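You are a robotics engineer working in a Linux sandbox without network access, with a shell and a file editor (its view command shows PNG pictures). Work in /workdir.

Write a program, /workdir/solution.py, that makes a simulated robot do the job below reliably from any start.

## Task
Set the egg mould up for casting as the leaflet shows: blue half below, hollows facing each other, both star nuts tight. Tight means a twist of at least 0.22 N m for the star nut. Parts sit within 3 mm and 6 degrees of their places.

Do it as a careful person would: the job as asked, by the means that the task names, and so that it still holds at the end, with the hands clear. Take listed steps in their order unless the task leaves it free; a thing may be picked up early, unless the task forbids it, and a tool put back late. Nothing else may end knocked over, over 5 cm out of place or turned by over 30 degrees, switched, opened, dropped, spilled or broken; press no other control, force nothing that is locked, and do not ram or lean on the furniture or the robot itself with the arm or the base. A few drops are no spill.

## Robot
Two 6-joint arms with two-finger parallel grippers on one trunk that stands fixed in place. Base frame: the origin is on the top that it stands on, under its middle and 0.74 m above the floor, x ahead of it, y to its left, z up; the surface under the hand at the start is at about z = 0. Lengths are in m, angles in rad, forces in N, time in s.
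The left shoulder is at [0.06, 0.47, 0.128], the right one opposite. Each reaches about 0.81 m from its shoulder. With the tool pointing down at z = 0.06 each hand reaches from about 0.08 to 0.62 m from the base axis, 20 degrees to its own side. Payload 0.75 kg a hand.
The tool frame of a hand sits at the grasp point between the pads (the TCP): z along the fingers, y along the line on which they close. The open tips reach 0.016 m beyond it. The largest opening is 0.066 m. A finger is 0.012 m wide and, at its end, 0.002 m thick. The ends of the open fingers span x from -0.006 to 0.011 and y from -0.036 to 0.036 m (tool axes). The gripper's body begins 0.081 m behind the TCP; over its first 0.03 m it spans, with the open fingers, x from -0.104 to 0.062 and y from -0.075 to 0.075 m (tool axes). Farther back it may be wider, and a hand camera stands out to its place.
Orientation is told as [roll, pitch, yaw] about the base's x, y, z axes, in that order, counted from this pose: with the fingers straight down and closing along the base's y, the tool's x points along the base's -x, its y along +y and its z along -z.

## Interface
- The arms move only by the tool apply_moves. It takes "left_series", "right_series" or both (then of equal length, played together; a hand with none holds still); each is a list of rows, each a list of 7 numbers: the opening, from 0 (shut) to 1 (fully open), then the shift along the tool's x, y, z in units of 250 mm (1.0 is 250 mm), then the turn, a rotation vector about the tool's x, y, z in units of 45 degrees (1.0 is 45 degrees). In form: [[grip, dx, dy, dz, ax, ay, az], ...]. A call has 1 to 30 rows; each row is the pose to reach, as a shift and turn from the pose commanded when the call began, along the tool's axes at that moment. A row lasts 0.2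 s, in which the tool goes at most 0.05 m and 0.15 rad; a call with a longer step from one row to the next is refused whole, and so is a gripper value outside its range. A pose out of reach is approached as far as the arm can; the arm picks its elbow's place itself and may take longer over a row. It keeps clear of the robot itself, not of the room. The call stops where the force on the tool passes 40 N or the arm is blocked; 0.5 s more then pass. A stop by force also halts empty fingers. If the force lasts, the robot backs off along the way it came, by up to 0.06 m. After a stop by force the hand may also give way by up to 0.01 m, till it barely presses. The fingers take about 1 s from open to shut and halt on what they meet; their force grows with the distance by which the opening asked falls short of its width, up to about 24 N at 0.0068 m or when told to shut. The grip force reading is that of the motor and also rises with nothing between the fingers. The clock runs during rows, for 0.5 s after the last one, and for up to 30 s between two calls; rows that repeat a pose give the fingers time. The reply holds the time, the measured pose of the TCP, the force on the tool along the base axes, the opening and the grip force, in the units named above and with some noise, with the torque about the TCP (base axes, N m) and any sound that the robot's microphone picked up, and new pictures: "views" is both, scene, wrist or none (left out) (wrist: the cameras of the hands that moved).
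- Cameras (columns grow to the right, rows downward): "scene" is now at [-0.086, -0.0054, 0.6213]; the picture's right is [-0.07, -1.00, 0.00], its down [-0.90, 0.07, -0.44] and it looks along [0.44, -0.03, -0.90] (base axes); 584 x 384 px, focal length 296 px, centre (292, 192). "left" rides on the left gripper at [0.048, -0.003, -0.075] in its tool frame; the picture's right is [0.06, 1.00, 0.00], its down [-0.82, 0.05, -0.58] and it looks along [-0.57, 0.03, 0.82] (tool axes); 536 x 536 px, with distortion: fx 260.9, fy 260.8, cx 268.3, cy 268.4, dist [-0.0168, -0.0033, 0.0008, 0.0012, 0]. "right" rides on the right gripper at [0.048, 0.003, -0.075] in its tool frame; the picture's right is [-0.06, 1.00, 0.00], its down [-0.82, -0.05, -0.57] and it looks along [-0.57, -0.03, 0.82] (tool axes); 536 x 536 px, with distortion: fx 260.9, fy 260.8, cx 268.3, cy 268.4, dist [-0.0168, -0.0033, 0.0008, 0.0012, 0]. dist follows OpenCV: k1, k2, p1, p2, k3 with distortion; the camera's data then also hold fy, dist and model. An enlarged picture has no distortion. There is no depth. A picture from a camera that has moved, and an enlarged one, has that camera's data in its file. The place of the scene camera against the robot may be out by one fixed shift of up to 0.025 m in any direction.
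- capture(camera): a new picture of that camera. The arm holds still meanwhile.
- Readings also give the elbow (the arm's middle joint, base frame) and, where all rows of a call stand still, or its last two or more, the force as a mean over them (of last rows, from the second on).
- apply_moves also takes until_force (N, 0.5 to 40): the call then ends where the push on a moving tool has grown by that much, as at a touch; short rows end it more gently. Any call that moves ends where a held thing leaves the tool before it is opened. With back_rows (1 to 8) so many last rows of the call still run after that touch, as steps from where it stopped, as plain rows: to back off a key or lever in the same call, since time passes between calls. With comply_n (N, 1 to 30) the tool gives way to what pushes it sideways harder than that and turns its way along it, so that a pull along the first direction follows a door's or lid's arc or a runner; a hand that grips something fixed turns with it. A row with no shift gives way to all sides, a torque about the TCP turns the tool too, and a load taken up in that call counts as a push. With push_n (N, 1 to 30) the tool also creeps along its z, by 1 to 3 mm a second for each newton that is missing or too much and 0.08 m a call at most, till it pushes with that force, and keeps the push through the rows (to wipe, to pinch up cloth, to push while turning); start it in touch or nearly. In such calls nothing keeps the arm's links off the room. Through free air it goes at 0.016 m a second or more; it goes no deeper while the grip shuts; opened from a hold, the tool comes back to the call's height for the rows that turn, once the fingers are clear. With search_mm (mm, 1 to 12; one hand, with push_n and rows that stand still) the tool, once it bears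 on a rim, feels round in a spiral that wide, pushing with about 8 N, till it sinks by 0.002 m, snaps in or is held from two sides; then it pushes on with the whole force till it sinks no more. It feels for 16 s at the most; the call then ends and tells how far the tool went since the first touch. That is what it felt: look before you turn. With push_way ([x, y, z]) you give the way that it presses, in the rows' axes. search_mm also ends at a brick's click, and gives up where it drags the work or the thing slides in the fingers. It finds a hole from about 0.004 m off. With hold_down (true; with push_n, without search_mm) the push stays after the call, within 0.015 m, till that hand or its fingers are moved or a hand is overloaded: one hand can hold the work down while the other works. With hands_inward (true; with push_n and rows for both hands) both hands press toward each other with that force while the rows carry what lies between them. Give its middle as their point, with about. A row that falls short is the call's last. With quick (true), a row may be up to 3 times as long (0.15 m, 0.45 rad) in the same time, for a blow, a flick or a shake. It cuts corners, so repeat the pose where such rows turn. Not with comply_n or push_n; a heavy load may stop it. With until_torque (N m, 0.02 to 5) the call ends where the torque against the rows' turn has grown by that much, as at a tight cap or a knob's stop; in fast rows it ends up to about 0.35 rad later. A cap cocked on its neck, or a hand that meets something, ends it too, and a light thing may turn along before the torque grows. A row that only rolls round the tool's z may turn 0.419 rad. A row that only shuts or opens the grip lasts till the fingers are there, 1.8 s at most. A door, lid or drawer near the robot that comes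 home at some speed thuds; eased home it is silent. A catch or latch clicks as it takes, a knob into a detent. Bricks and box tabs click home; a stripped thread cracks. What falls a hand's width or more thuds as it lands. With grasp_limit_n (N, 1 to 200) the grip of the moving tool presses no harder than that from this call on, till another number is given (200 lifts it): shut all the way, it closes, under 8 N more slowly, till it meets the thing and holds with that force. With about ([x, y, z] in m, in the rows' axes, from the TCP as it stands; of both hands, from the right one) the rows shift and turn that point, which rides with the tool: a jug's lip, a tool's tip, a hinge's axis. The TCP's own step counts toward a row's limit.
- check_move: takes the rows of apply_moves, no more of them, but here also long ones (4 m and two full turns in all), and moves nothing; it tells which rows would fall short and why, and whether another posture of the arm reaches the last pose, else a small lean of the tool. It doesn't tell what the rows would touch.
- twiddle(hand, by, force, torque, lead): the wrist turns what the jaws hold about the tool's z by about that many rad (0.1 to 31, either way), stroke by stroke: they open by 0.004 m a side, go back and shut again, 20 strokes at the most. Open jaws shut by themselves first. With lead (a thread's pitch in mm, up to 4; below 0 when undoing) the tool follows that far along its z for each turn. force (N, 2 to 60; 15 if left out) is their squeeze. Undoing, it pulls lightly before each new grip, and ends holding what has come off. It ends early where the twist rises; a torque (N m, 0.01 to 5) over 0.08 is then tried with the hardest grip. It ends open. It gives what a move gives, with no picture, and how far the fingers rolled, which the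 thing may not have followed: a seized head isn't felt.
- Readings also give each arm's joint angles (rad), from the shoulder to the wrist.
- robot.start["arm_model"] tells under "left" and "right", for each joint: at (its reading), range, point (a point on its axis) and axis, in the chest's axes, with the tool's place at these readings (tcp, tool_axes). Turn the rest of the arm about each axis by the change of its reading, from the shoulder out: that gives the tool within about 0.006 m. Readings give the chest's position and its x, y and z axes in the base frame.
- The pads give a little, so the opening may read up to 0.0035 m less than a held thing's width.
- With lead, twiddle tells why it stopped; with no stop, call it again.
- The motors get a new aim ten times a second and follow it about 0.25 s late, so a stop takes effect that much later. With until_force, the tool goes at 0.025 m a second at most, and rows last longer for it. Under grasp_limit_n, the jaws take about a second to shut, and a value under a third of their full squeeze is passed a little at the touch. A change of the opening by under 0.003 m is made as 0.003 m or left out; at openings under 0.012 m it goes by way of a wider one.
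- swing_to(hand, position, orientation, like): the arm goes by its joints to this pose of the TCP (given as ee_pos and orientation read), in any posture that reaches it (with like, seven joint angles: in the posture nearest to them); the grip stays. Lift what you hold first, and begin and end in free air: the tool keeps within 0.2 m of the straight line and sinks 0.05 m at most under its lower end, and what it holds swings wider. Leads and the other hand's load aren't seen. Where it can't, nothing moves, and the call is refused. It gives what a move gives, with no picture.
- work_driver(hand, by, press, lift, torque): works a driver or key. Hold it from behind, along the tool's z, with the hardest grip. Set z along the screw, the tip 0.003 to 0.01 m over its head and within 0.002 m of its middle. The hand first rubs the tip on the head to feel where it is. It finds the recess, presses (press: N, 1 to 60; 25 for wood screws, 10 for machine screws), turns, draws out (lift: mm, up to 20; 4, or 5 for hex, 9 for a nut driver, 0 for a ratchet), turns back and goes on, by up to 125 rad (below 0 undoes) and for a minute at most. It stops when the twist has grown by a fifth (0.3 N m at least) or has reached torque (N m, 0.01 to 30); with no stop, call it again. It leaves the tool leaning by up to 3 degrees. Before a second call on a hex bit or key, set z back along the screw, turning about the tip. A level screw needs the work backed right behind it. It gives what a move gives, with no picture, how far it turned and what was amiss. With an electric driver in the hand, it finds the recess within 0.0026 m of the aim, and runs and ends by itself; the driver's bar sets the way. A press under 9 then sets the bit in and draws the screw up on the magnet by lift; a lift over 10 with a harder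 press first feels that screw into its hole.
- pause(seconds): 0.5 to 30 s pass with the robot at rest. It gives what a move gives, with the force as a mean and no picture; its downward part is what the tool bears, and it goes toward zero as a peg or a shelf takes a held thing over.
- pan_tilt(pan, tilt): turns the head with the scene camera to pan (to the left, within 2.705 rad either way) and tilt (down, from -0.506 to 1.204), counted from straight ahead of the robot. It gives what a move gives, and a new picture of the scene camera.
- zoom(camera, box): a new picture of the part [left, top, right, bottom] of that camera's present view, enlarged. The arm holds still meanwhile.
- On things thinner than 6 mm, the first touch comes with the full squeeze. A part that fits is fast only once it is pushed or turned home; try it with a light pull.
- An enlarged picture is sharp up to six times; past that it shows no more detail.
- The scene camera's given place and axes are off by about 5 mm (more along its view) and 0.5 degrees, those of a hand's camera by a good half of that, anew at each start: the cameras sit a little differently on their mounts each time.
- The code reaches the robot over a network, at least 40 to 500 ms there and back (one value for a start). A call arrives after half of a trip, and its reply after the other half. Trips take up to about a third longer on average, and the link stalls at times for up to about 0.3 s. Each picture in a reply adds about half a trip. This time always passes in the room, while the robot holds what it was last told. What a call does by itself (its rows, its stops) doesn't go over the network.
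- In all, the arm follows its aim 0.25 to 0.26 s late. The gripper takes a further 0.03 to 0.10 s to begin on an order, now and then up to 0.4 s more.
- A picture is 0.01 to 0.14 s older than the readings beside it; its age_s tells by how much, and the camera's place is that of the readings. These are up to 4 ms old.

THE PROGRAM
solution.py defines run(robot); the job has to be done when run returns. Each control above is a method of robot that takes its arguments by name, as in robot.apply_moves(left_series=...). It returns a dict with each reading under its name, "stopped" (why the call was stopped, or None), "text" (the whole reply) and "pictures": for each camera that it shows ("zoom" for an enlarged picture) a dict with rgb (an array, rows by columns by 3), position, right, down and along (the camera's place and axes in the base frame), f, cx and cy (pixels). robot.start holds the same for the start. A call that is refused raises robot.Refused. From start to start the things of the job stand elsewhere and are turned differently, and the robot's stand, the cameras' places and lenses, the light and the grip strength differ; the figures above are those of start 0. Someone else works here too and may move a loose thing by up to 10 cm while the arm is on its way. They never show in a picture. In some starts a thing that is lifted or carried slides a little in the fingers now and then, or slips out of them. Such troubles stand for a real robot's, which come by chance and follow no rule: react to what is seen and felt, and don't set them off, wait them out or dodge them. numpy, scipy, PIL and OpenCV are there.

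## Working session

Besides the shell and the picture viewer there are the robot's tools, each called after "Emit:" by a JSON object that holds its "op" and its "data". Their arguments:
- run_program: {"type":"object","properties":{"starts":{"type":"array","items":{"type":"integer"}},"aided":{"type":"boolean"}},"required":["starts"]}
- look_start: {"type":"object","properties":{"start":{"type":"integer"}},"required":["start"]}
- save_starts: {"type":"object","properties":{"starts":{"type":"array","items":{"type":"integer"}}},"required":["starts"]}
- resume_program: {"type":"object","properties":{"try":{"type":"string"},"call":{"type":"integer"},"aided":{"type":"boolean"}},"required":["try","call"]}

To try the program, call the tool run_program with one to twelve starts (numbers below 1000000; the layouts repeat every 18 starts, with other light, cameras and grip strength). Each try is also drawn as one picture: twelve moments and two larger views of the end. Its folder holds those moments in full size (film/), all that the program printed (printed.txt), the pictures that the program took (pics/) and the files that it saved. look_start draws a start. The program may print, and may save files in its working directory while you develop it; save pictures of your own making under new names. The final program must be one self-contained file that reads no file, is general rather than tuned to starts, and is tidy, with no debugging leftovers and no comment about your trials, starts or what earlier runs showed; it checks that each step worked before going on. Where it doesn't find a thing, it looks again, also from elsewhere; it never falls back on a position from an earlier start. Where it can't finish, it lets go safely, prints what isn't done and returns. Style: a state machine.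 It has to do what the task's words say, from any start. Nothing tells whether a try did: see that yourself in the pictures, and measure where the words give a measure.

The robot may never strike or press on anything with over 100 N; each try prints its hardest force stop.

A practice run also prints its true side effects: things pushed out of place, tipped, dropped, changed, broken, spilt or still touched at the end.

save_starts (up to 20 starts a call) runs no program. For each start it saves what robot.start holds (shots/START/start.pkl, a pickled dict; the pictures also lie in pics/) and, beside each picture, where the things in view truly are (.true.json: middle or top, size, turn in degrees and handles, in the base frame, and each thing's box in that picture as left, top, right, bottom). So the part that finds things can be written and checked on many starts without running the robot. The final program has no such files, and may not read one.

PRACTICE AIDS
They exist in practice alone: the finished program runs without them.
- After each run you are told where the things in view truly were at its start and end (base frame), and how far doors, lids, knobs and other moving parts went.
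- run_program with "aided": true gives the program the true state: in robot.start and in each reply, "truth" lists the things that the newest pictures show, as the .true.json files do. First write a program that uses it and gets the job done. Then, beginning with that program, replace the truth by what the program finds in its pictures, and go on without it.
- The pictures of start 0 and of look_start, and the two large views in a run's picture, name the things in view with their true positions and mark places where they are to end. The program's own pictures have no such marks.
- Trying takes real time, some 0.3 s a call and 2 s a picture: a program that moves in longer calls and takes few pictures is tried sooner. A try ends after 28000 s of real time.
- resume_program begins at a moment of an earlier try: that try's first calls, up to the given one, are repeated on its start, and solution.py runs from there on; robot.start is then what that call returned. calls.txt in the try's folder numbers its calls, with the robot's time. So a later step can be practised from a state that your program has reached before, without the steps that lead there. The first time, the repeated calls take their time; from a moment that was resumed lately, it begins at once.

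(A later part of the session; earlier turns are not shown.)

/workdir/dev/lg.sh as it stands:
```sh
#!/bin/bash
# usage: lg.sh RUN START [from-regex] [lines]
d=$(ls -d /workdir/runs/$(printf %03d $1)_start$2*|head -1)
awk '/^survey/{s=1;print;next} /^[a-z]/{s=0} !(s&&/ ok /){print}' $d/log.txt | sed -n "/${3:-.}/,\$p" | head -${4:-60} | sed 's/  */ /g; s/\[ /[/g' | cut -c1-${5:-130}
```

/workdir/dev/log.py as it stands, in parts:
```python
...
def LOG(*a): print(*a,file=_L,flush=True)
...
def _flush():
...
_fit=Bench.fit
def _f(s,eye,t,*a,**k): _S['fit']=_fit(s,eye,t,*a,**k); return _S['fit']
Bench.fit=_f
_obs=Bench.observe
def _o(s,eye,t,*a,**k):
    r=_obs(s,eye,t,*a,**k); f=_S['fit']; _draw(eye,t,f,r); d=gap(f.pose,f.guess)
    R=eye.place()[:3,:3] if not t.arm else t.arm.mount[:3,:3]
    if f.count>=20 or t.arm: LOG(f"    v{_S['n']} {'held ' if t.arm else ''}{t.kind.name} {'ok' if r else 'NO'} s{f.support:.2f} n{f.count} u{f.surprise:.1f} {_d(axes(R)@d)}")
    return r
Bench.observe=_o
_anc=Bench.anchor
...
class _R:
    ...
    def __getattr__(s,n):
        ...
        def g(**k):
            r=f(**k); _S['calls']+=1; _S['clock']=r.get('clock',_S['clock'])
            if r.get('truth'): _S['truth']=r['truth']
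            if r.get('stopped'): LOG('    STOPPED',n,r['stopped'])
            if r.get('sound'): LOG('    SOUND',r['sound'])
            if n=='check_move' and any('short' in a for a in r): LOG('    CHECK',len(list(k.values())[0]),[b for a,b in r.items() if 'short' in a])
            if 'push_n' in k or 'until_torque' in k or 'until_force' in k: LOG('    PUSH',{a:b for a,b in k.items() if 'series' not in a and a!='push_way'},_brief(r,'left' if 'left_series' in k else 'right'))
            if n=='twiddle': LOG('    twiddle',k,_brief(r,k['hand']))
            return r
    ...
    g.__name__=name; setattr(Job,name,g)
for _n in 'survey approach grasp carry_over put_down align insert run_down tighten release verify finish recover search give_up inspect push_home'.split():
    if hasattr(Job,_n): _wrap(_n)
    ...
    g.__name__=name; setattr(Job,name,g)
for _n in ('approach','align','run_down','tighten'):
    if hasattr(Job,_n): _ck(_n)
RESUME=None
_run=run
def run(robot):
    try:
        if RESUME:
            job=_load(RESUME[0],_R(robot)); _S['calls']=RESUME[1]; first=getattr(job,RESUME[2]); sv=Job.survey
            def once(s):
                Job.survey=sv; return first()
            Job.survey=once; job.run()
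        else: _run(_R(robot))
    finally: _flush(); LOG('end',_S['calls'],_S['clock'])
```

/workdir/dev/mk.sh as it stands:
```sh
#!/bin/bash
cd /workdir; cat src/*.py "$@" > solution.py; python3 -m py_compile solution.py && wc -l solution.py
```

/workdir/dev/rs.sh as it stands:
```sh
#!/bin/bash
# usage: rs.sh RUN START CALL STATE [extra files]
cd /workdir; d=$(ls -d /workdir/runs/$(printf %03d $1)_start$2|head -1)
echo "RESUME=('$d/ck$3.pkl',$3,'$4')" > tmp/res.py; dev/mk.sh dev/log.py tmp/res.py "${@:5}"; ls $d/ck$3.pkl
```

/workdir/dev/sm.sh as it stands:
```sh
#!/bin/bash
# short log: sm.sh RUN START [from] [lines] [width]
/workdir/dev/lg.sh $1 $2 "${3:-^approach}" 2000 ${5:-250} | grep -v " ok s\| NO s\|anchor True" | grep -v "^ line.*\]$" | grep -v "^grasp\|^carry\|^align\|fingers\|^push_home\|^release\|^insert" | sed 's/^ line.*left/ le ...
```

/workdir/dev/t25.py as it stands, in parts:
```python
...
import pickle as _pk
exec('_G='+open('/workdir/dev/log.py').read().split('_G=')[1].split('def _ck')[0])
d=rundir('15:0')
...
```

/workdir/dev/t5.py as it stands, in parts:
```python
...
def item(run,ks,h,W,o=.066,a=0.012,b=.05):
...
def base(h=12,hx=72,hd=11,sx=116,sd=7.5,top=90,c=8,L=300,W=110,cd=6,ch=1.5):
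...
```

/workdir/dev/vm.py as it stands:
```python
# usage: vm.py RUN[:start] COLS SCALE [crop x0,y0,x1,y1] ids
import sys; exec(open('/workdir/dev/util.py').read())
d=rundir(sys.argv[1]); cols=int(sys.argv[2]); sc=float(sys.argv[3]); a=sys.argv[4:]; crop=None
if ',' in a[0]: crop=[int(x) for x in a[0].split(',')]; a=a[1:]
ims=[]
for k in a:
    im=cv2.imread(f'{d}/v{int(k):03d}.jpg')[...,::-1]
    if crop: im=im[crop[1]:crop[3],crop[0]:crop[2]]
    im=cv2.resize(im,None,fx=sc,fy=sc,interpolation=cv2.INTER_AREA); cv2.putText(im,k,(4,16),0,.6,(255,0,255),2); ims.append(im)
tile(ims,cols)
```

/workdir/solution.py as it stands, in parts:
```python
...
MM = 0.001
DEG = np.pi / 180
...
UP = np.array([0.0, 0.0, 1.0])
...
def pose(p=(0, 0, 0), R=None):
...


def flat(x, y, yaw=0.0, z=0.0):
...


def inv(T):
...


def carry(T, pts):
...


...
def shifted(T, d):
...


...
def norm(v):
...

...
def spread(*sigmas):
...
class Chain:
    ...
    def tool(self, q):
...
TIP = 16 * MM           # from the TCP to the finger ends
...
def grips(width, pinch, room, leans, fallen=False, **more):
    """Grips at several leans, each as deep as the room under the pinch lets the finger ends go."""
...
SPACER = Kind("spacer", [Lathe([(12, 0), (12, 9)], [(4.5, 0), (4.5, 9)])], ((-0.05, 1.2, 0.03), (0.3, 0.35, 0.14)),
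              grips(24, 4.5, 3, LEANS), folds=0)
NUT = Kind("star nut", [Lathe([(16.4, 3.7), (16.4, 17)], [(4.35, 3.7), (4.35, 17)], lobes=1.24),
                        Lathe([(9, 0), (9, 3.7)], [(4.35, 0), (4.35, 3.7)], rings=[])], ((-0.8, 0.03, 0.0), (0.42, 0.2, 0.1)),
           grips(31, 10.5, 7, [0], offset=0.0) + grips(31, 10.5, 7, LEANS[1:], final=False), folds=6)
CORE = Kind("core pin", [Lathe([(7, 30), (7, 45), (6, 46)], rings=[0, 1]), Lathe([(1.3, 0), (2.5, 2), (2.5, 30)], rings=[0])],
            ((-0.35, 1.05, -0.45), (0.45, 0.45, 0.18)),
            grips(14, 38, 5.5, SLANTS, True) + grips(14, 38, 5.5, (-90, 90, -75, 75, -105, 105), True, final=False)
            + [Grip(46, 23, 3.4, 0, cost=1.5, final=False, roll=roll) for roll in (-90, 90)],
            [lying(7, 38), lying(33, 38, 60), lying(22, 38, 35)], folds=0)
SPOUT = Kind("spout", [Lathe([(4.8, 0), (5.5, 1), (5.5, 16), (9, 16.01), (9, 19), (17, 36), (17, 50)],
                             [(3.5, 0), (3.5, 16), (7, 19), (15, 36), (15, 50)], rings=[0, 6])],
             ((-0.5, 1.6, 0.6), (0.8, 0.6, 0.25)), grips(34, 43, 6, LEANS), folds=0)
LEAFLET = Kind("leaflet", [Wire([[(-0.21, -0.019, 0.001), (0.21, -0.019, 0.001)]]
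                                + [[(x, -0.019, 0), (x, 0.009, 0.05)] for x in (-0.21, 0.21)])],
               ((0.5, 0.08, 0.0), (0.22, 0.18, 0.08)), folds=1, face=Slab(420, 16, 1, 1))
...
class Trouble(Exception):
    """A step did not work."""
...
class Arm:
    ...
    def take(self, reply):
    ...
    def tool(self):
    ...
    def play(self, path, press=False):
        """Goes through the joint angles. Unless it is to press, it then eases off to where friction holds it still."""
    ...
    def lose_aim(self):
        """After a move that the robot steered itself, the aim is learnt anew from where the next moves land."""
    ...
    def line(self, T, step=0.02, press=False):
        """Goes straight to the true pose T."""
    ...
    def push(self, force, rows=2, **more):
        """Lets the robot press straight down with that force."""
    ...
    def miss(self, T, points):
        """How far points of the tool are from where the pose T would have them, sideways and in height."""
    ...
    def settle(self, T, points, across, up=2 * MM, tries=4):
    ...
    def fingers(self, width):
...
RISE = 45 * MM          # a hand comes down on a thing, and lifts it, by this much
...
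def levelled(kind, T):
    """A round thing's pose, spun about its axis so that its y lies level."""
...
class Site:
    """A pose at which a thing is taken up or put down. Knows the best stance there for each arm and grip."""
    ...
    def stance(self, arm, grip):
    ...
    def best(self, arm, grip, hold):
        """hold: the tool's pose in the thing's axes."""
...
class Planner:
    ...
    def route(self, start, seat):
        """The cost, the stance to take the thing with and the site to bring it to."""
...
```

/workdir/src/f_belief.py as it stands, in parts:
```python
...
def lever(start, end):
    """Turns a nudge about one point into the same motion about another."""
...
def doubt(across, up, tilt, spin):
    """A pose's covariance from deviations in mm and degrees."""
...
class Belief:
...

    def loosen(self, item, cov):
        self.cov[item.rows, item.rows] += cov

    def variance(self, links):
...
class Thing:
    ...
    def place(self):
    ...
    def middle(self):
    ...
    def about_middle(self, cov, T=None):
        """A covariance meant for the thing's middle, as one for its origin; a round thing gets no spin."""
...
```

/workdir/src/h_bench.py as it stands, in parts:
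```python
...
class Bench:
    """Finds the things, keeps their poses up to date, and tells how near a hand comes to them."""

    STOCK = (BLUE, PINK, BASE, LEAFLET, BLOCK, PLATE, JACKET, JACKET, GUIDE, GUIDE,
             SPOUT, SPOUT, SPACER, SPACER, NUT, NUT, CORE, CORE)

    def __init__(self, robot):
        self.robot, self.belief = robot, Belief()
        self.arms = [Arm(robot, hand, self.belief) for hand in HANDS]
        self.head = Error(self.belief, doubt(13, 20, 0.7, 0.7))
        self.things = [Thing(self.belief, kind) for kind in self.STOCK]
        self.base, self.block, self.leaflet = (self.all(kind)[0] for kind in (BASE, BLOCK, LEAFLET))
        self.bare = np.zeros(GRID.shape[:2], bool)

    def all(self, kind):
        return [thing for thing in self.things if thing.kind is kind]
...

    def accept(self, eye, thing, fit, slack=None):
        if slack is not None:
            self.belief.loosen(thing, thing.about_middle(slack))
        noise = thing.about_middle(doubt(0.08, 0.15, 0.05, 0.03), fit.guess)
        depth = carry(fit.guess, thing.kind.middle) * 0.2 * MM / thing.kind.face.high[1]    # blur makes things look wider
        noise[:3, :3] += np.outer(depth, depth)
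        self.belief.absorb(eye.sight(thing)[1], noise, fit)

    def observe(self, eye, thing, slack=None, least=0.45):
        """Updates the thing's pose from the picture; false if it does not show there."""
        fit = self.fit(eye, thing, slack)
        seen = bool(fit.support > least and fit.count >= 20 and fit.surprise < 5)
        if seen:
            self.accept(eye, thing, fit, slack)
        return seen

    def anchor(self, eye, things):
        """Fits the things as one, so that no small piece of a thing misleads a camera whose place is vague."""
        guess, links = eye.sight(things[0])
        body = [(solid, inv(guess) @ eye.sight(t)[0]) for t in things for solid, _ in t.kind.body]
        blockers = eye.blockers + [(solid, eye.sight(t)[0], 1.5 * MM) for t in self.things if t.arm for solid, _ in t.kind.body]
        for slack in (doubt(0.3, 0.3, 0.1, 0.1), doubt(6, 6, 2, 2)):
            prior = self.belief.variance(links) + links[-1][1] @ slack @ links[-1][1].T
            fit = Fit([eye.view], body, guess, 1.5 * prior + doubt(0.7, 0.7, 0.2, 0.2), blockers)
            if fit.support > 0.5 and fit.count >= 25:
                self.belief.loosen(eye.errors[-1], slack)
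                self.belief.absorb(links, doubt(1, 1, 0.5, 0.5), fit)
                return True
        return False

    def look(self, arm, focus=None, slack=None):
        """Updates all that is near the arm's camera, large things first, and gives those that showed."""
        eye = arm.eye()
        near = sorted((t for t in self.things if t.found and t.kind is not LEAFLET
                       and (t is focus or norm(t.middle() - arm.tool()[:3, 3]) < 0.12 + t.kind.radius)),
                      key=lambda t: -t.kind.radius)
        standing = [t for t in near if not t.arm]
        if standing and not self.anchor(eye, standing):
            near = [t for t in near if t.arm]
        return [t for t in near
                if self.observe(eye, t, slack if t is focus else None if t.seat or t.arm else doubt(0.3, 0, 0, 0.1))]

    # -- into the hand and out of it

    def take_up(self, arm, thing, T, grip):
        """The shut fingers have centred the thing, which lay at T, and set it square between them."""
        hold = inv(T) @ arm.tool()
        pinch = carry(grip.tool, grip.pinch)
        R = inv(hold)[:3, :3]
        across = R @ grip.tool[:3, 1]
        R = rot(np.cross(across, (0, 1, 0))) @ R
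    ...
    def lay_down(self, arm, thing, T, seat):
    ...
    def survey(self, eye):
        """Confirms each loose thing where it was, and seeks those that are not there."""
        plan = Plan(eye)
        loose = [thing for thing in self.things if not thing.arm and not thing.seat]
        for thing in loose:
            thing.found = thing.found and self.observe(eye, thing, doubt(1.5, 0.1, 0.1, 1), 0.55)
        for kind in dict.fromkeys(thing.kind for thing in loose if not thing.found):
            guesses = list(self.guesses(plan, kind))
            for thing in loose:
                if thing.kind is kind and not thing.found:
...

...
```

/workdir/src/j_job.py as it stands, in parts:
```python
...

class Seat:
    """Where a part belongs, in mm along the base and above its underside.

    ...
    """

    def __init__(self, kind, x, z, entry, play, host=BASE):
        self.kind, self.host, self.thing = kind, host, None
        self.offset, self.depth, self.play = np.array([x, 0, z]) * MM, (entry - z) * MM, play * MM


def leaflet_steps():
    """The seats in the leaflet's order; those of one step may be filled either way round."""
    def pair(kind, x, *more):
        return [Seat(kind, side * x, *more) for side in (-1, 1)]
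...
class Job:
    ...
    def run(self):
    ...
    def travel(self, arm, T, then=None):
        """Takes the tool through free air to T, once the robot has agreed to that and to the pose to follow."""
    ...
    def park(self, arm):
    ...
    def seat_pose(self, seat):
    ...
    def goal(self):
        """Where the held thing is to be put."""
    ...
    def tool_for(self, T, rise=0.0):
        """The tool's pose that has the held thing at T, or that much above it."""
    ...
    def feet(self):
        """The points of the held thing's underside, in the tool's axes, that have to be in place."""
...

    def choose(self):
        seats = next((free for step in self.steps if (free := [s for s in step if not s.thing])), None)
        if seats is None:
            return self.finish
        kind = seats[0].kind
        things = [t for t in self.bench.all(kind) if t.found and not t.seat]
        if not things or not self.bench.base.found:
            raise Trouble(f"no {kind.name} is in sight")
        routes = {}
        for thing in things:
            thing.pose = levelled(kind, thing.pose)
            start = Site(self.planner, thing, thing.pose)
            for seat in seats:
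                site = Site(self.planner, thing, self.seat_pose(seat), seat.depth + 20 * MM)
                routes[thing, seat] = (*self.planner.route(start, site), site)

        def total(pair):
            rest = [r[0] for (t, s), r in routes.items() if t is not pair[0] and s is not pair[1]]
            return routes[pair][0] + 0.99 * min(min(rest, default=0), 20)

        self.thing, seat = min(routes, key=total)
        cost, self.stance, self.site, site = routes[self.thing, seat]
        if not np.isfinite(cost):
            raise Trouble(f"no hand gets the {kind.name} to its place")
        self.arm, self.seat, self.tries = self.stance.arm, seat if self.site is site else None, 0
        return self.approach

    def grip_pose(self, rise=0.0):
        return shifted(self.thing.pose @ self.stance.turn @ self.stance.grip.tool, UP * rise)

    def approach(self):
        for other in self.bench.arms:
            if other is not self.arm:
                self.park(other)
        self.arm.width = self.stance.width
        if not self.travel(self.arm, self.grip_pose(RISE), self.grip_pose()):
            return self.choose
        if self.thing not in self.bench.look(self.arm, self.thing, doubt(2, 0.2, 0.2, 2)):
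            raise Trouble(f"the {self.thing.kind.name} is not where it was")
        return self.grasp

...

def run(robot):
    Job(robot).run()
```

View /workdir/tmp/a.png

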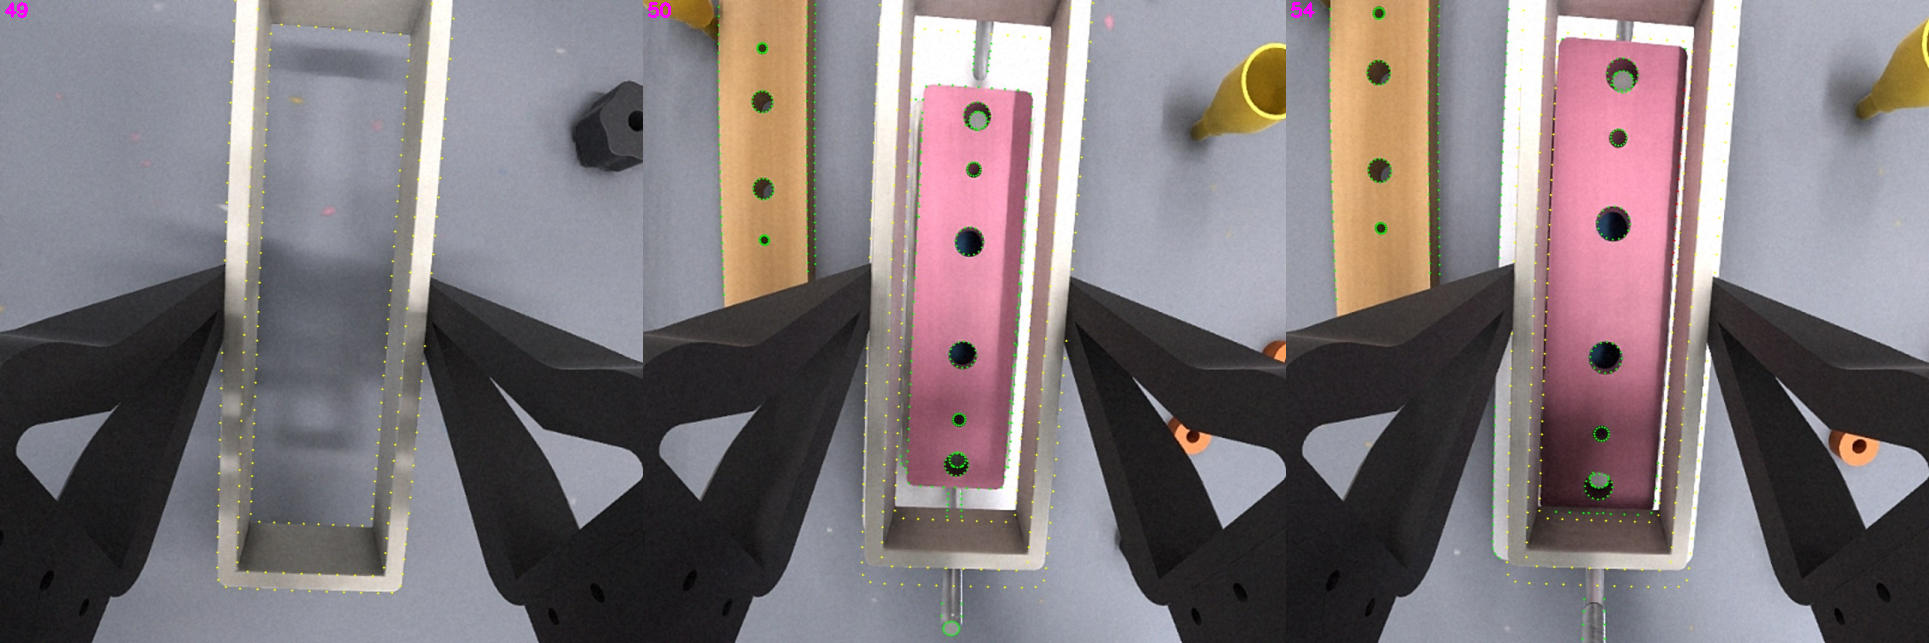

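```bash
cd /workdir && python3 - <<'EOF'
def sub(f,a,b,n=1):
    s=open(f).read(); assert a in s,(f,a); open(f,'w').write(s.replace(a,b) if n==0 else s.replace(a,b,n))
sub('src/f_belief.py','''    def loosen(self, item, cov):
        self.cov[item.rows, item.rows] += cov
''','''    def loosen(self, item, cov, riders=()):
        """The item may have moved by cov, and the riders with it."""
        G = np.zeros((len(self.cov), 6))
        for other in (item, *riders):
            G[other.rows] = lever(item.pose[:3, 3], other.pose[:3, 3])
        self.cov += G @ cov @ G.T
''')
sub('src/h_bench.py','''    def accept(self, eye, thing, fit, slack=None):
        if slack is not None:
            self.belief.loosen(thing, thing.about_middle(slack))
''','''    def loosen(self, thing, slack):
        self.belief.loosen(thing, thing.about_middle(slack), [t for t in self.things if t.seat and thing is self.base])

    def accept(self, eye, thing, fit, slack=None):
        if slack is not None:
            self.loosen(thing, slack)
''')
s=open('src/h_bench.py').read()
a=s.index("    def observe(self"); b=s.index("    def anchor(self")
s=s[:a]+'''    def observe(self, eye, thing, slack=None, jump=None, least=0.45):
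        """Updates the thing's pose from the picture; false if it does not show there.

        jump: a wider slack, which holds only if the thing then fits clearly better.
        """
        fit = self.fit(eye, thing, slack)
        if jump is not None and fit.support < 0.92:
            wide = self.fit(eye, thing, jump)
            if wide.support > fit.support + 0.07 and wide.support * wide.count > fit.support * fit.count:
                fit, slack = wide, jump
        seen = bool(fit.support > least and fit.count >= 20 and fit.surprise < 5)
        if seen:
            self.accept(eye, thing, fit, slack)
        return seen

    def find_spin(self, eye, nut, slack):
        """Turns the nut's pose about its axis to where its lobes fit the picture best."""
        start, fits = nut.pose, []
        for turn in range(0, 60, 12):
            nut.pose = start @ flat(0, 0, turn * DEG)
            fits.append((self.fit(eye, nut, slack).support, turn))
        nut.pose = start @ flat(0, 0, max(fits)[1] * DEG)

'''+s[b:]
a=s.index("    def look(self, arm"); b=s.index("    # -- into the hand")
s=s[:a]+'''    def look(self, arm, focus=None, slack=None, jump=None):
        """Updates all that is near the arm's camera, large things first, and gives those that showed."""
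        eye = arm.eye()
        near = sorted((t for t in self.things if t.found and not t.arm and t.kind is not LEAFLET
                       and (t is focus or norm(t.middle() - arm.tool()[:3, 3]) < 0.12 + t.kind.radius)),
                      key=lambda t: -t.kind.radius)
        seen = [arm.load] if arm.load and self.observe(eye, arm.load, self.CREEP, self.SLIDE) else []
        loose = [t for t in near if not t.seat and t is not self.base]
        if near and (self.anchor(eye, near) or 0 < len(loose) < len(near) and self.anchor(eye, loose)):
            for t in near:
                if t is focus and t.kind is NUT and t.seat:
                    self.find_spin(eye, t, slack)
                usual = None if t.seat else doubt(0.3, 0, 0, 0.1)
                if self.observe(eye, t, *((slack, jump) if t is focus else (usual,))):
                    seen.append(t)
        return seen

'''+s[b:]
s=s.replace('''             SPOUT, SPOUT, SPACER, SPACER, NUT, NUT, CORE, CORE)
''','''             SPOUT, SPOUT, SPACER, SPACER, NUT, NUT, CORE, CORE)
    CREEP = doubt(0.1, 0.1, 0.15, 0.1)      # how a thing moves in the fingers between two looks, and how it may slide
    SLIDE = spread(6 * MM, 0.1 * MM, 6 * MM, 0.3 * DEG, 5 * DEG, 0.3 * DEG)
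''')
s=s.replace("self.observe(eye, thing, doubt(1.5, 0.1, 0.1, 1), 0.55)","self.observe(eye, thing, doubt(1.5, 0.1, 0.1, 1), least=0.55)")
open('src/h_bench.py','w').write(s)

s=open('src/j_job.py').read()
a=s.index("    def choose(self):"); b=s.index("def run(robot):")
s=s[:a]+'''    def choose(self):
        step = next((step for step in self.steps if not all(seat.done() for seat in step)), None)
        if step is None:
            return self.finish
        kind, seats = step[0].kind, [seat for seat in step if not seat.thing]
        if not seats:
            return self.choose_nut
        things = [t for t in self.bench.all(kind) if t.found and not t.seat]
        if not things or not self.bench.base.found:
            raise Trouble(f"no {kind.name} is in sight")
        routes = {}
        for thing in things:
            thing.pose = levelled(kind, thing.pose)
            start = Site(self.planner, thing, thing.pose)
            for seat in seats:
                site = Site(self.planner, thing, self.seat_pose(seat), seat.depth + 20 * MM)
                routes[thing, seat] = (*self.planner.route(start, site), site)

        def total(pair):
            rest = [r[0] for (t, s), r in routes.items() if t is not pair[0] and s is not pair[1]]
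            return routes[pair][0] + 0.99 * min(min(rest, default=0), 20)

        self.thing, seat = min(routes, key=total)
        cost, self.stance, self.site, site = routes[self.thing, seat]
        if not np.isfinite(cost):
            raise Trouble(f"no hand gets the {kind.name} to its place")
        self.arm, self.seat, self.tries = self.stance.arm, seat if self.site is site else None, 0
        return self.approach

    def choose_nut(self):
        """The nuts come down by turns, since one alone would lever the plate up at its other end."""
        seats = [nut.seat for nut in self.bench.all(NUT)]
        self.seat = max(seats, key=lambda seat: (not seat.stops, seat is not self.seat, -seat.stops))
        self.thing = self.seat.thing
        site = Site(self.planner, self.thing, self.thing.pose)
        self.stance = min((site.stance(arm, NUT.grips[0]) for arm in self.bench.arms), key=lambda s: s.cost)
        self.arm = self.stance.arm
        if self.arm is None:
            raise Trouble("no hand gets to the star nut")
        return self.approach

    def grip_pose(self, rise=0.0):
        return shifted(self.thing.pose @ self.stance.turn @ self.stance.grip.tool, UP * rise)

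    def watch(self, slack=None, jump=None):
        if self.thing not in self.bench.look(self.arm, self.thing, slack, jump):
            raise Trouble(f"the {self.thing.kind.name} is not where it was")

    def approach(self):
        for other in self.bench.arms:
            if other is not self.arm:
                self.park(other)
        self.arm.width = self.stance.width
        if not self.travel(self.arm, self.grip_pose(RISE), self.grip_pose()):
            return self.choose
        self.watch(*((TURNED,) if self.thing.seat else (doubt(2, 0.2, 0.2, 2), MOVED)))
        return self.descend

    def descend(self):
        arm = self.arm
        tips = [(0.004, side * arm.width / 2, TIP) for side in (-1, 1)]
        jump = None if self.thing.seat else MOVED
        arm.line(self.grip_pose(24 * MM))
        self.watch(None, jump)
        arm.settle(self.grip_pose(22 * MM), tips, 1.5 * MM, 4 * MM)
        arm.line(self.grip_pose(), 0.01)
        self.watch(None, jump)
        if max(arm.miss(self.grip_pose(), tips)) > 6 * MM:
            raise Trouble(f"the fingers did not get round the {self.thing.kind.name}")
        arm.settle(self.grip_pose(), tips, (0.6 if self.thing.seat else 1.0) * MM, 1.2 * MM, 3)
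        return self.screw if self.thing.seat else self.grasp

    def grasp(self):
        arm, thing, grip = self.arm, self.thing, self.stance.grip
        before = thing.pose @ self.stance.turn
        arm.fingers(0)
        if not -4.5 * MM < arm.opening - grip.width < 5 * MM:
            raise Trouble(f"the fingers did not close on the {thing.kind.name}")
        self.bench.take_up(arm, thing, before, grip)
        arm.line(shifted(arm.tool(), UP * RISE), 0.015)
        self.bench.look(arm)
        return self.carry_over

    def carry_over(self):
        arm, thing = self.arm, self.thing
        self.stance = self.site.best(arm, self.stance.grip, inv(thing.pose))
        if self.stance.arm is None:
            raise Trouble(f"the {thing.kind.name} cannot be put down as it is held")
        if not self.travel(arm, self.tool_for(self.goal(), self.site.rise), self.tool_for(self.goal())):
            return self.carry_over
        return self.align if self.seat else self.put_down

    def put_down(self):
        arm = self.arm
        self.bench.look(arm)
        arm.line(self.tool_for(self.goal(), 8 * MM))
        arm.line(self.tool_for(self.goal(), -3 * MM), 0.004)
        return self.release

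    def align(self):
        arm, seat = self.arm, self.seat
        for rise in (10 * MM, 5 * MM, 4 * MM, 4 * MM, 4 * MM):
            if not any(t.seat or t is self.bench.base for t in self.bench.look(arm)):
                raise Trouble("the base is not in sight")
            T = self.tool_for(self.goal(), seat.depth + rise)
            sideways, height = arm.miss(T, self.feet())
            if rise < 5 * MM and sideways < 0.6 * seat.play and height < 2.5 * MM:
                break
            arm.line(T)
            arm.settle(T, self.feet(), 0.6 * seat.play, 2 * MM, 3)
        return self.insert

    def height(self):
        """How far the part's underside is above its seat, at its highest."""
        kind = self.thing.kind
        ends = [(x * (kind.folds == 2), 0, 0) for x in (kind.low[0], kind.high[0])]
        return carry(inv(self.seat_pose(self.seat)) @ self.thing.place(), ends)[:, 2].max()

    def lower(self, height):
        """Presses on down to that height over the seat and gives how far short of it the part stays."""
        self.arm.line(self.tool_for(self.goal(), height), 0.004, press=True)
        return self.height() - height

    def insert(self):
        arm, seat = self.arm, self.seat
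        self.tries += 1
        if self.lower(seat.depth - 8 * MM) > 2.8 * MM:
            arm.push(10, search_mm=4)
            self.bench.loosen(self.bench.base, doubt(1, 0, 0, 0.5))
            if self.height() > max(seat.depth - 6 * MM, 3 * MM):
                return self.back_off
        return self.start_nut if seat.kind is NUT else self.push_home

    def back_off(self):
        if self.tries > 4:
            raise Trouble(f"the {self.thing.kind.name} does not go in")
        self.arm.line(self.tool_for(self.goal(), self.seat.depth + 10 * MM), 0.01)
        return self.align

    def push_home(self):
        for height in np.linspace(self.height(), -7 * MM, int(self.height() / (20 * MM)) + 2)[1:]:
            if self.lower(height) > 5 * MM and height > 0:
                self.arm.push(12, rows=10)
        return self.release if self.height() < 2.5 * MM else self.back_off

    def start_nut(self):
        arm = self.arm
        arm.play([arm.q])
        self.bench.lay_down(arm, self.thing, shifted(self.goal(), UP * self.height()), self.seat)
        self.twist(2.0)
        return self.withdraw

    def screw(self):
        turns = np.clip((self.height() - 0.8 * MM) / PITCH, 0.5, 2.4)
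        self.seat.stops = self.seat.stops + 1 if self.twist(turns) else 0
        return self.withdraw

    def twist(self, turns):
        """Turns the nut on by so many turns; true if it got tight before."""
        arm, nut = self.arm, self.thing
        reply = arm.take(self.robot.twiddle(hand=arm.hand, by=float(2 * np.pi * turns), lead=PITCH / MM, torque=TIGHT))
        arm.lose_aim()
        arm.width = arm.opening
        nut.pose = shifted(nut.pose, -UP * PITCH * reply["fingers rolled"] / (2 * np.pi))
        self.bench.loosen(self.bench.base, doubt(2, 0, 0, 1))
        return "torque" in (reply["stopped"] or "")

    def release(self):
        arm = self.arm
        arm.play([arm.q])
        arm.fingers(self.stance.width)
        self.bench.lay_down(arm, self.thing, self.goal(), self.seat)
        return self.withdraw

    def withdraw(self):
        arm, thing = self.arm, self.thing
        arm.line(shifted(arm.tool(), UP * 35 * MM))
        self.watch(*((TURNED,) if thing.kind is NUT and self.seat else (None, doubt(4, 4, 4, 4))))
        if self.seat:
            self.height()
        return self.choose

    def recover(self):
        arm, thing = self.arm, self.thing
        if arm.load and arm.opening > self.stance.grip.width - 5 * MM:
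            return None
        if arm.load:
            self.bench.lay_down(arm, thing, thing.place(), None)
        thing.found = thing.seat is not None
        arm.fingers(self.stance.width)
        arm.line(shifted(arm.tool(), UP * RISE))
        return self.survey

    def finish(self):
        for arm in self.bench.arms:
            self.park(arm)


'''+s[b:]
s=s.replace('''        self.kind, self.host, self.thing = kind, host, None
        self.offset, self.depth, self.play = np.array([x, 0, z]) * MM, (entry - z) * MM, play * MM
''','''        self.kind, self.host, self.thing = kind, host, None
        self.offset, self.depth, self.play = np.array([x, 0, z]) * MM, (entry - z) * MM, play * MM
        self.stops = 0      # how many times in a row a nut here has stood the full twist

    def done(self):
        return self.thing is not None and (self.kind is not NUT or self.stops >= 2)
''')
s=s.replace('''class Seat:''','''PITCH = 1.25 * MM
TIGHT = 0.3                         # N m, with a margin over the 0.22 asked for
MOVED = doubt(10, 0.2, 0.2, 6)      # how far a loose thing is sought round its place
TURNED = doubt(0.2, 2, 0.2, 6)      # the slack in the pose of a nut on its stud


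class Seat:''')
open('src/j_job.py','w').write(s)
sub('dev/log.py',"'survey approach grasp carry_over put_down align insert run_down tighten release verify finish recover search give_up inspect push_home'","'survey approach descend grasp carry_over put_down align insert start_nut screw back_off release withdraw finish recover search give_up inspect push_home'")
sub('dev/log.py',"for _n in ('approach','align','run_down','tighten'):","for _n in ('approach','align','survey'):")
sub('dev/log.py',"""def _f(s,eye,t,*a,**k): _S['fit']=_fit(s,eye,t,*a,**k); return _S['fit']
Bench.fit=_f
""","""def _f(s,eye,t,*a,**k):
    f=_fit(s,eye,t,*a,**k); _S['fits'].append(f); return f
Bench.fit=_f; _S['fits']=[]; _S['all']=[]; _S['caps']=0
_acc=Bench.accept
def _ac(s,eye,t,f,*a,**k):
    _S['fit']=f; _acc(s,eye,t,f,*a,**k)
    if eye.arm: _S['all'].append((_S['caps'],t.kind.name,bool(t.arm),bool(t.seat),f.pose,f.support,f.count,eye.arm.mount,eye.arm.opening))
Bench.accept=_ac
""")
sub('dev/log.py',"    r=_obs(s,eye,t,*a,**k); f=_S['fit']; _draw","    _S['fits']=[]; _S['fit']=None; r=_obs(s,eye,t,*a,**k); f=_S['fit'] or _S['fits'][0]\n    if f is not _S['fits'][0]: LOG(f\"    JUMP from s{_S['fits'][0].support:.2f}\")\n    _draw")
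sub('dev/log.py',"            if r.get('truth')","            if n=='capture' and k['camera']!='scene': _S['caps']+=1\n            if r.get('truth')")
sub('dev/log.py',"    finally: _flush(); LOG('end',_S['calls'],_S['clock'])","    finally: _flush(); LOG('end',_S['calls'],_S['clock'],'real',round(_time.time()-t0)); _pk.dump(_S['all'],open('fits.pkl','wb'))")
sub('dev/log.py',"def run(robot):\n","def run(robot):\n    t0=_time.time()\n")
EOF
sed -i 's/\^grasp\\|/^grasp\\|^descend\\|^withdraw\\|/' dev/sm.sh; dev/mk.sh dev/log.py; python3 -m pyflakes solution.py 2>/dev/null | head; grep "^approach.*nut" runs/016_start0/log.txt runs/016_start3/log.txt
```

```text
1769 solution.py
runs/016_start0/log.txt:approach #293 t452 right star nut seat lean 0 [  87.9 -153.6    8.6]
runs/016_start0/log.txt:approach #328 t769 left star nut seat lean 0 [184.3 120.0   8.5]
runs/016_start3/log.txt:approach #304 t484 left star nut seat lean 0 [343.1 415.7   8.5]
runs/016_start3/log.txt:approach #342 t885 right star nut seat lean 0 [ 138.8 -157.8    8.6]
```

```bash
cd /workdir && sed -i 's/^RESUME=None/RESUME=None; Seat.stops=0/' dev/log.py && dev/rs.sh 16 0 293 approach
```

```text
1770 solution.py
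/workdir/runs/016_start0/ck293.pkl
```

Emit:
{"op": "resume_program", "data": {"try": "016_start0", "call": 293}}

```text
start 0: the program ran to its end; ended at 1417 s after 366 calls; force stops 0; side effects: none; picture: runs/017_start0/film.png
truly, at the start (base frame, m): lower mould half middle [0.22, 0.339, 0.011], turned -154.0 degrees; upper mould half middle [0.284, 0.201, 0.011], turned 14.0 degrees; clamp plate middle [0.43, -0.019, 0.005], turned -91.0 degrees; guide pin middle [0.281, -0.234, 0.03], turned -90.0 degrees; mould jacket middle [0.489, 0.295, 0.011], turned 0.0 degrees; spacer middle [0.171, -0.001, 0.005], turned -167.0 degrees; core pin middle [0.203, -0.063, 0.007], turned 72.0 degrees; pouring spout middle [0.183, -0.176, 0.025], turned -179.0 degrees; guide pin middle [0.335, -0.234, 0.03], turned -90.0 degrees; mould jacket middle [0.446, -0.356, 0.011], turned 90.0 degrees; spacer middle [0.091, -0.03, 0.005], turned 174.0 degrees; core pin middle [0.173, -0.281, 0.007], turned -112.0 degrees; pouring spout middle [0.371, -0.455, 0.025], turned 31.0 degrees; star nut middle [0.187, 0.117, 0.009], turned 19.0 degrees; star nut middle [0.091, -0.156, 0.009], turned -68.0 degrees; mould base middle [0.323, -0.012, 0.049], turned -90.0 degrees
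truly, at the end (base frame, m): upper mould half middle [0.32, -0.011, 0.053], turned -90.0 degrees; clamp plate middle [0.32, -0.011, 0.069], turned -90.0 degrees; mould jacket middle [0.32, -0.011, 0.052], turned -90.0 degrees; core pin middle [0.32, -0.064, 0.067], turned 126.0 degrees; pouring spout middle [0.32, 0.014, 0.083], turned -119.0 degrees; mould jacket middle [0.32, -0.01, 0.031], turned 90.0 degrees; core pin middle [0.333, 0.022, 0.081], turned -152.0 degrees; pouring spout middle [0.32, -0.034, 0.083], turned -44.0 degrees; star nut middle [0.319, 0.106, 0.091], turned 71.0 degrees; star nut middle [0.32, -0.13, 0.091], turned -89.0 degrees; short clock hand middle [0.273, 0.602, 0.005], turned -90.0 degrees; pin block middle [0.307, -0.303, 0.012], turned -90.0 degrees; long clock hand middle [0.371, 0.623, 0.005], turned -90.0 degrees; folded green t-shirt middle [0.203, -0.695, 0.031], turned -89.0 degrees; folded green t-shirt middle [0.213, -0.691, 0.01], turned -91.0 degrees; hen hour tile middle [0.263, 0.693, 0.007], turned -83.0 degrees
descend: a move is out of the right arm's reach
```

```bash
cd /workdir; dev/lg.sh 17 0 '^approach' 2000 330 | grep -v " ok s\|anchor True" | grep -v "^ line.*\]$" | grep -v "^grasp\|^carry\|^align\|fingers [0-9]\|^push_home\|^release\|^insert\|^descend\| NO s" | sed 's/^ line.*left/ left/; s/.hand.: .[a-z]*., //; s/.lead.: 1.25, .torque.: 0.3} {//; s/._contact_force.*_opening/open/' | awk '/^ left/{printf "%s",$0;next}{print}' | cut -c1-170 | head -120
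```

```text
approach #293 t0 right star nut seat lean 0 [87.9 -153.6 8.6]
 left [1.2 -0.6 -0.5][0.1 -0.1 -0.0] press height 7.5
start_nut #315 t485
 height 7.7
 twiddle {'by': 12.566370614359172, open': 0.0492, 'fingers rolled': 12.566, 'strokes': 5}
withdraw #317 t529
 height 4.6
approach #319 t531 left star nut seat lean 0 [184.4 120.0 8.5]
 left [0.7 0.1 -1.5][0.0 -0.0 0.1] press height 8.5
start_nut #343 t568
 height 8.6
 twiddle {'by': 12.566370614359172, open': 0.0496, 'fingers rolled': 12.566, 'strokes': 5}
withdraw #345 t612
 height 5.6
approach #347 t613 right star nut seat lean 0 [320.7 -126.4 95.9]
screw #359 t636
 height 5.2
 twiddle {'by': 15.079644737231007, open': 0.0659, 'fingers rolled': 13.788, 'strokes': 5}
withdraw #360 t704
 height 2.8
approach #362 t706 left star nut seat lean 0 [321.8 109.7 96.7]
screw #374 t729
 height 5.4
 twiddle {'by': 15.079644737231007, open': 0.0659, 'fingers rolled': 15.08, 'strokes': 6}
withdraw #375 t796
 height 2.1
approach #377 t798 right star nut seat lean 0 [318.4 -125.9 93.8]
 EXC Trouble("a move is out of the right arm's reach")
recover #381 t810
survey #383 t814
approach #391 t822 left star nut seat lean 0 [316.3 109.5 93.1]
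screw #401 t839
 height 2.7
 twiddle {'by': 9.39292692863657, open': 0.0518, 'fingers rolled': 9.39, 'strokes': 5}
withdraw #402 t880
 height 0.9
approach #404 t882 right star nut seat lean 0 [316.7 -125.8 93.1]
screw #412 t897
 height 1.2
 twiddle {'by': 3.141592653589793, open': 0.0496, 'fingers rolled': 3.142, 'strokes': 2}
withdraw #413 t908
 height 2.2
approach #415 t909 left star nut seat lean 1 [316.1 110.2 91.8]
screw #426 t932
 height 0.1
 twiddle {'by': 3.141592653589793, open': 0.05, 'fingers rolled': 3.142, 'strokes': 3}
withdraw #427 t950
 height 0.1
approach #429 t952 right star nut seat lean 1 [317.1 -125.5 93.3]
screw #441 t977
 height 1.6
 twiddle {'by': 4.264519149385963, open': 0.0518, 'fingers rolled': 4.259, 'strokes': 2}
withdraw #442 t987
 height 0.1
approach #444 t988 left star nut seat lean 1 [316.9 109.7 91.0]
screw #455 t1006
 height 0.3
 STOPPED twiddle the twist at the wrist rose to the torque asked for
 twiddle {'by': 3.141592653589793, 'stopped': 'the twist at the wrist rose to the torque asked for', open': 0.0496, 'fingers rolled': 0.0, 'strokes': 2}
withdraw #456 t1019
 height 0.5
approach #458 t1021 right star nut seat lean 1 [316.4 -126.0 91.3]
screw #469 t1042
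 height 0.4
 twiddle {'by': 3.141592653589793, open': 0.0503, 'fingers rolled': 3.142, 'strokes': 3}
withdraw #470 t1064
 height 0.3
approach #472 t1065 right star nut seat lean 1 [316.7 -126.4 91.5]
screw #481 t1083
 height 0.7
 STOPPED twiddle the twist at the wrist rose to the torque asked for
 twiddle {'by': 3.141592653589793, 'stopped': 'the twist at the wrist rose to the torque asked for', open': 0.0525, 'fingers rolled': 1.536, 'strokes': 2}
withdraw #482 t1101
 height 1.3
approach #484 t1103 left star nut seat lean 1 [315.1 110.5 91.5]
screw #495 t1124
 height 0.5
 STOPPED twiddle the twist at the wrist rose to the torque asked for
 twiddle {'by': 3.141592653589793, 'stopped': 'the twist at the wrist rose to the torque asked for', open': 0.05, 'fingers rolled': 0.122, 'strokes': 2}
withdraw #496 t1137
 height 0.7
approach #498 t1138 right star nut seat lean 0 [316.0 -125.5 92.4]
screw #507 t1155
 height 0.0
 STOPPED twiddle the twist at the wrist rose to the torque asked for
 twiddle {'by': 3.141592653589793, 'stopped': 'the twist at the wrist rose to the torque asked for', open': 0.0525, 'fingers rolled': 0.419, 'strokes': 2}
withdraw #508 t1170
 height 0.5
approach #510 t1172 right core pin seat lean 45 [169.8 -276.6 6.9]
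 JUMP from s0.67
 left [0.4 -0.4 0.7][-0.1 0.2 -0.1] press height 21.3
 left [0.2 -0.9 -5.1][-0.3 0.2 0.1] press height 12.2
 PUSH {'push_n': 12} {open': 0.0129}
 left [-2.1 4.3 3.1][1.6 -0.7 0.3] press height -10.3
withdraw #540 t1222
 JUMP from s0.25
 height -1.0
approach #542 t1223 right core pin relay lean 0 [200.4 -59.1 7.0]
put_down #556 t1250
 anchor False 6 [0.0 0.0 0.0][0.0 0.0 0.0]
withdraw #561 t1256
approach #563 t1258 right core pin seat lean 45 [173.1 8.1 7.0]
 left [-1.0 -0.8 -3.8][-0.1 0.8 -0.4] press height 26.0
 STOPPED apply_moves stopped in row 2 (right hand): it sank and bears again, or is held from two sides; the commanded pose is now the measured one
 PUSH {'push_n': 10, 'search_mm': 4} {'stopped': 'stopped in row 2 (right hand): it sank and bears again, or is held from two sides; the commanded pose is now the measure
 height -4.1
 left [-0.7 -0.9 -3.7][0.8 -0.0 -0.3] press height -3.4
withdraw #588 t1303
 JUMP from s0.67
 height -3.0
approach #590 t1304 right spout seat lean 0 [367.4 -452.9 25.1]
 left [0.1 -0.5 -1.2][-0.1 0.1 -0.0] press height 9.2
 left [-0.1 -0.4 -5.2][-0.4 0.2 -0.0] press height -1.8
withdraw #622 t1359
 height -0.2
approach #624 t1361 right spout seat lean 10 [179.6 -173.9 24.9]
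 left [0.3 0.2 -1.5][0.1 -0.2 -0.2] press height 9.5
 left [-0.5 -0.9 -6.9][-0.5 0.2 0.0] press height -0.1
withdraw #656 t1410
 height -0.1
```

```bash
cd /workdir && dev/lg.sh 17 0 '^approach #510' 200 130 | grep "core\|^[a-z]\|JUMP" | awk '/^approach #590/{exit}{print}' | cut -c1-100
```

```text
approach #510 t1172 right core pin seat lean 45 [169.8 -276.6 6.9]
 v63 core pin ok s0.75 n87 u1.2 [0.5 -1.9 -0.5][-0.0 -0.1 -1.5]
descend #513 t1183
 v64 core pin ok s0.78 n79 u1.5 [1.3 -0.5 -0.6][0.0 -0.1 -0.0]
 v65 core pin ok s0.88 n62 u1.7 [0.9 -1.3 -0.0][0.1 0.1 -0.1]
grasp #519 t1191
 v66 held core pin ok s0.87 n20 u0.7 [0.3 0.3 1.1][-0.3 1.3 -0.1]
carry_over #522 t1194
align #524 t1200
 JUMP from s0.67
 v67 held core pin ok s0.97 n40 u4.1 [2.7 -0.4 21.9][0.1 14.5 0.1]
 v68 held core pin ok s0.97 n40 u1.1 [-1.4 -0.4 2.2][0.2 0.2 0.1]
 v69 held core pin ok s0.97 n40 u0.2 [-0.1 0.0 0.1][0.0 0.1 0.0]
 v70 held core pin ok s0.97 n40 u0.1 [0.0 -0.0 0.0][0.0 0.0 0.0]
insert #534 t1211
push_home #535 t1213
release #538 t1219
withdraw #540 t1222
 JUMP from s0.25
 v71 core pin ok s0.70 n48 u4.6 [0.7 -19.6 -0.3][-4.8 2.4 -0.0]
approach #542 t1223 right core pin relay lean 0 [200.4 -59.1 7.0]
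 v72 core pin ok s0.61 n106 u1.0 [0.7 1.9 -0.3][0.0 0.1 -1.2]
descend #545 t1230
 v73 core pin ok s0.65 n106 u0.6 [-0.3 -0.1 0.3][0.0 0.0 0.1]
 v74 core pin ok s0.59 n106 u0.3 [0.0 0.1 -0.1][0.0 -0.0 0.0]
grasp #550 t1238
 v75 held core pin ok s0.76 n70 u1.0 [-0.6 0.6 -0.4][0.0 0.9 1.0]
carry_over #553 t1241
put_down #556 t1250
 v76 held core pin ok s0.71 n69 u1.6 [0.0 -0.6 0.2][0.0 -0.4 -0.5]
release #559 t1254
withdraw #561 t1256
 v78 core pin ok s0.69 n106 u0.6 [0.5 1.2 0.8][-0.0 0.2 -0.3]
approach #563 t1258 right core pin seat lean 45 [173.1 8.1 7.0]
 v79 core pin ok s0.80 n87 u1.2 [-0.6 -1.1 0.6][0.2 -0.2 1.2]
descend #567 t1267
 v80 core pin ok s0.83 n77 u1.0 [-0.1 -0.3 0.5][-0.0 0.1 -0.2]
 v81 core pin ok s0.87 n62 u0.8 [-0.2 -0.4 0.4][-0.0 0.1 0.1]
grasp #571 t1272
 v82 held core pin ok s0.85 n29 u2.8 [-3.5 -0.6 1.5][0.8 -3.7 0.3]
carry_over #574 t1276
align #576 t1284
 v83 held core pin ok s0.81 n29 u1.9 [-1.5 0.1 2.3][-0.1 -0.2 -0.1]
 v83 core pin NO s0.38 n58 u4.6 [-1.2 1.5 7.8][0.1 0.3 0.0]
 v84 held core pin ok s0.86 n29 u2.0 [-1.3 -0.2 2.2][0.2 -0.0 0.2]
 v84 core pin NO s0.42 n61 u3.2 [2.5 -1.6 3.9][-0.2 -0.9 -0.0]
 v85 held core pin ok s0.92 n29 u1.6 [-1.0 0.0 1.9][0.1 0.1 0.1]
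 v85 core pin NO s0.41 n46 u2.7 [-1.3 1.0 -0.5][-0.1 -0.1 0.0]
insert #583 t1291
push_home #585 t1299
release #586 t1300
withdraw #588 t1303
 v86 core pin NO s0.40 n62 u2.8 [-0.8 0.9 5.1][0.2 0.5 0.0]
 JUMP from s0.67
 v86 core pin ok s0.91 n44 u1.7 [0.1 -0.5 -6.4][-0.8 2.3 -0.0]
```

```bash
cd /workdir && python3 dev/vm.py 17:0 5 1.0 370,280,730,680 65 66 67 70 71 81 82 83 85 86
```

```text
(no output)
```

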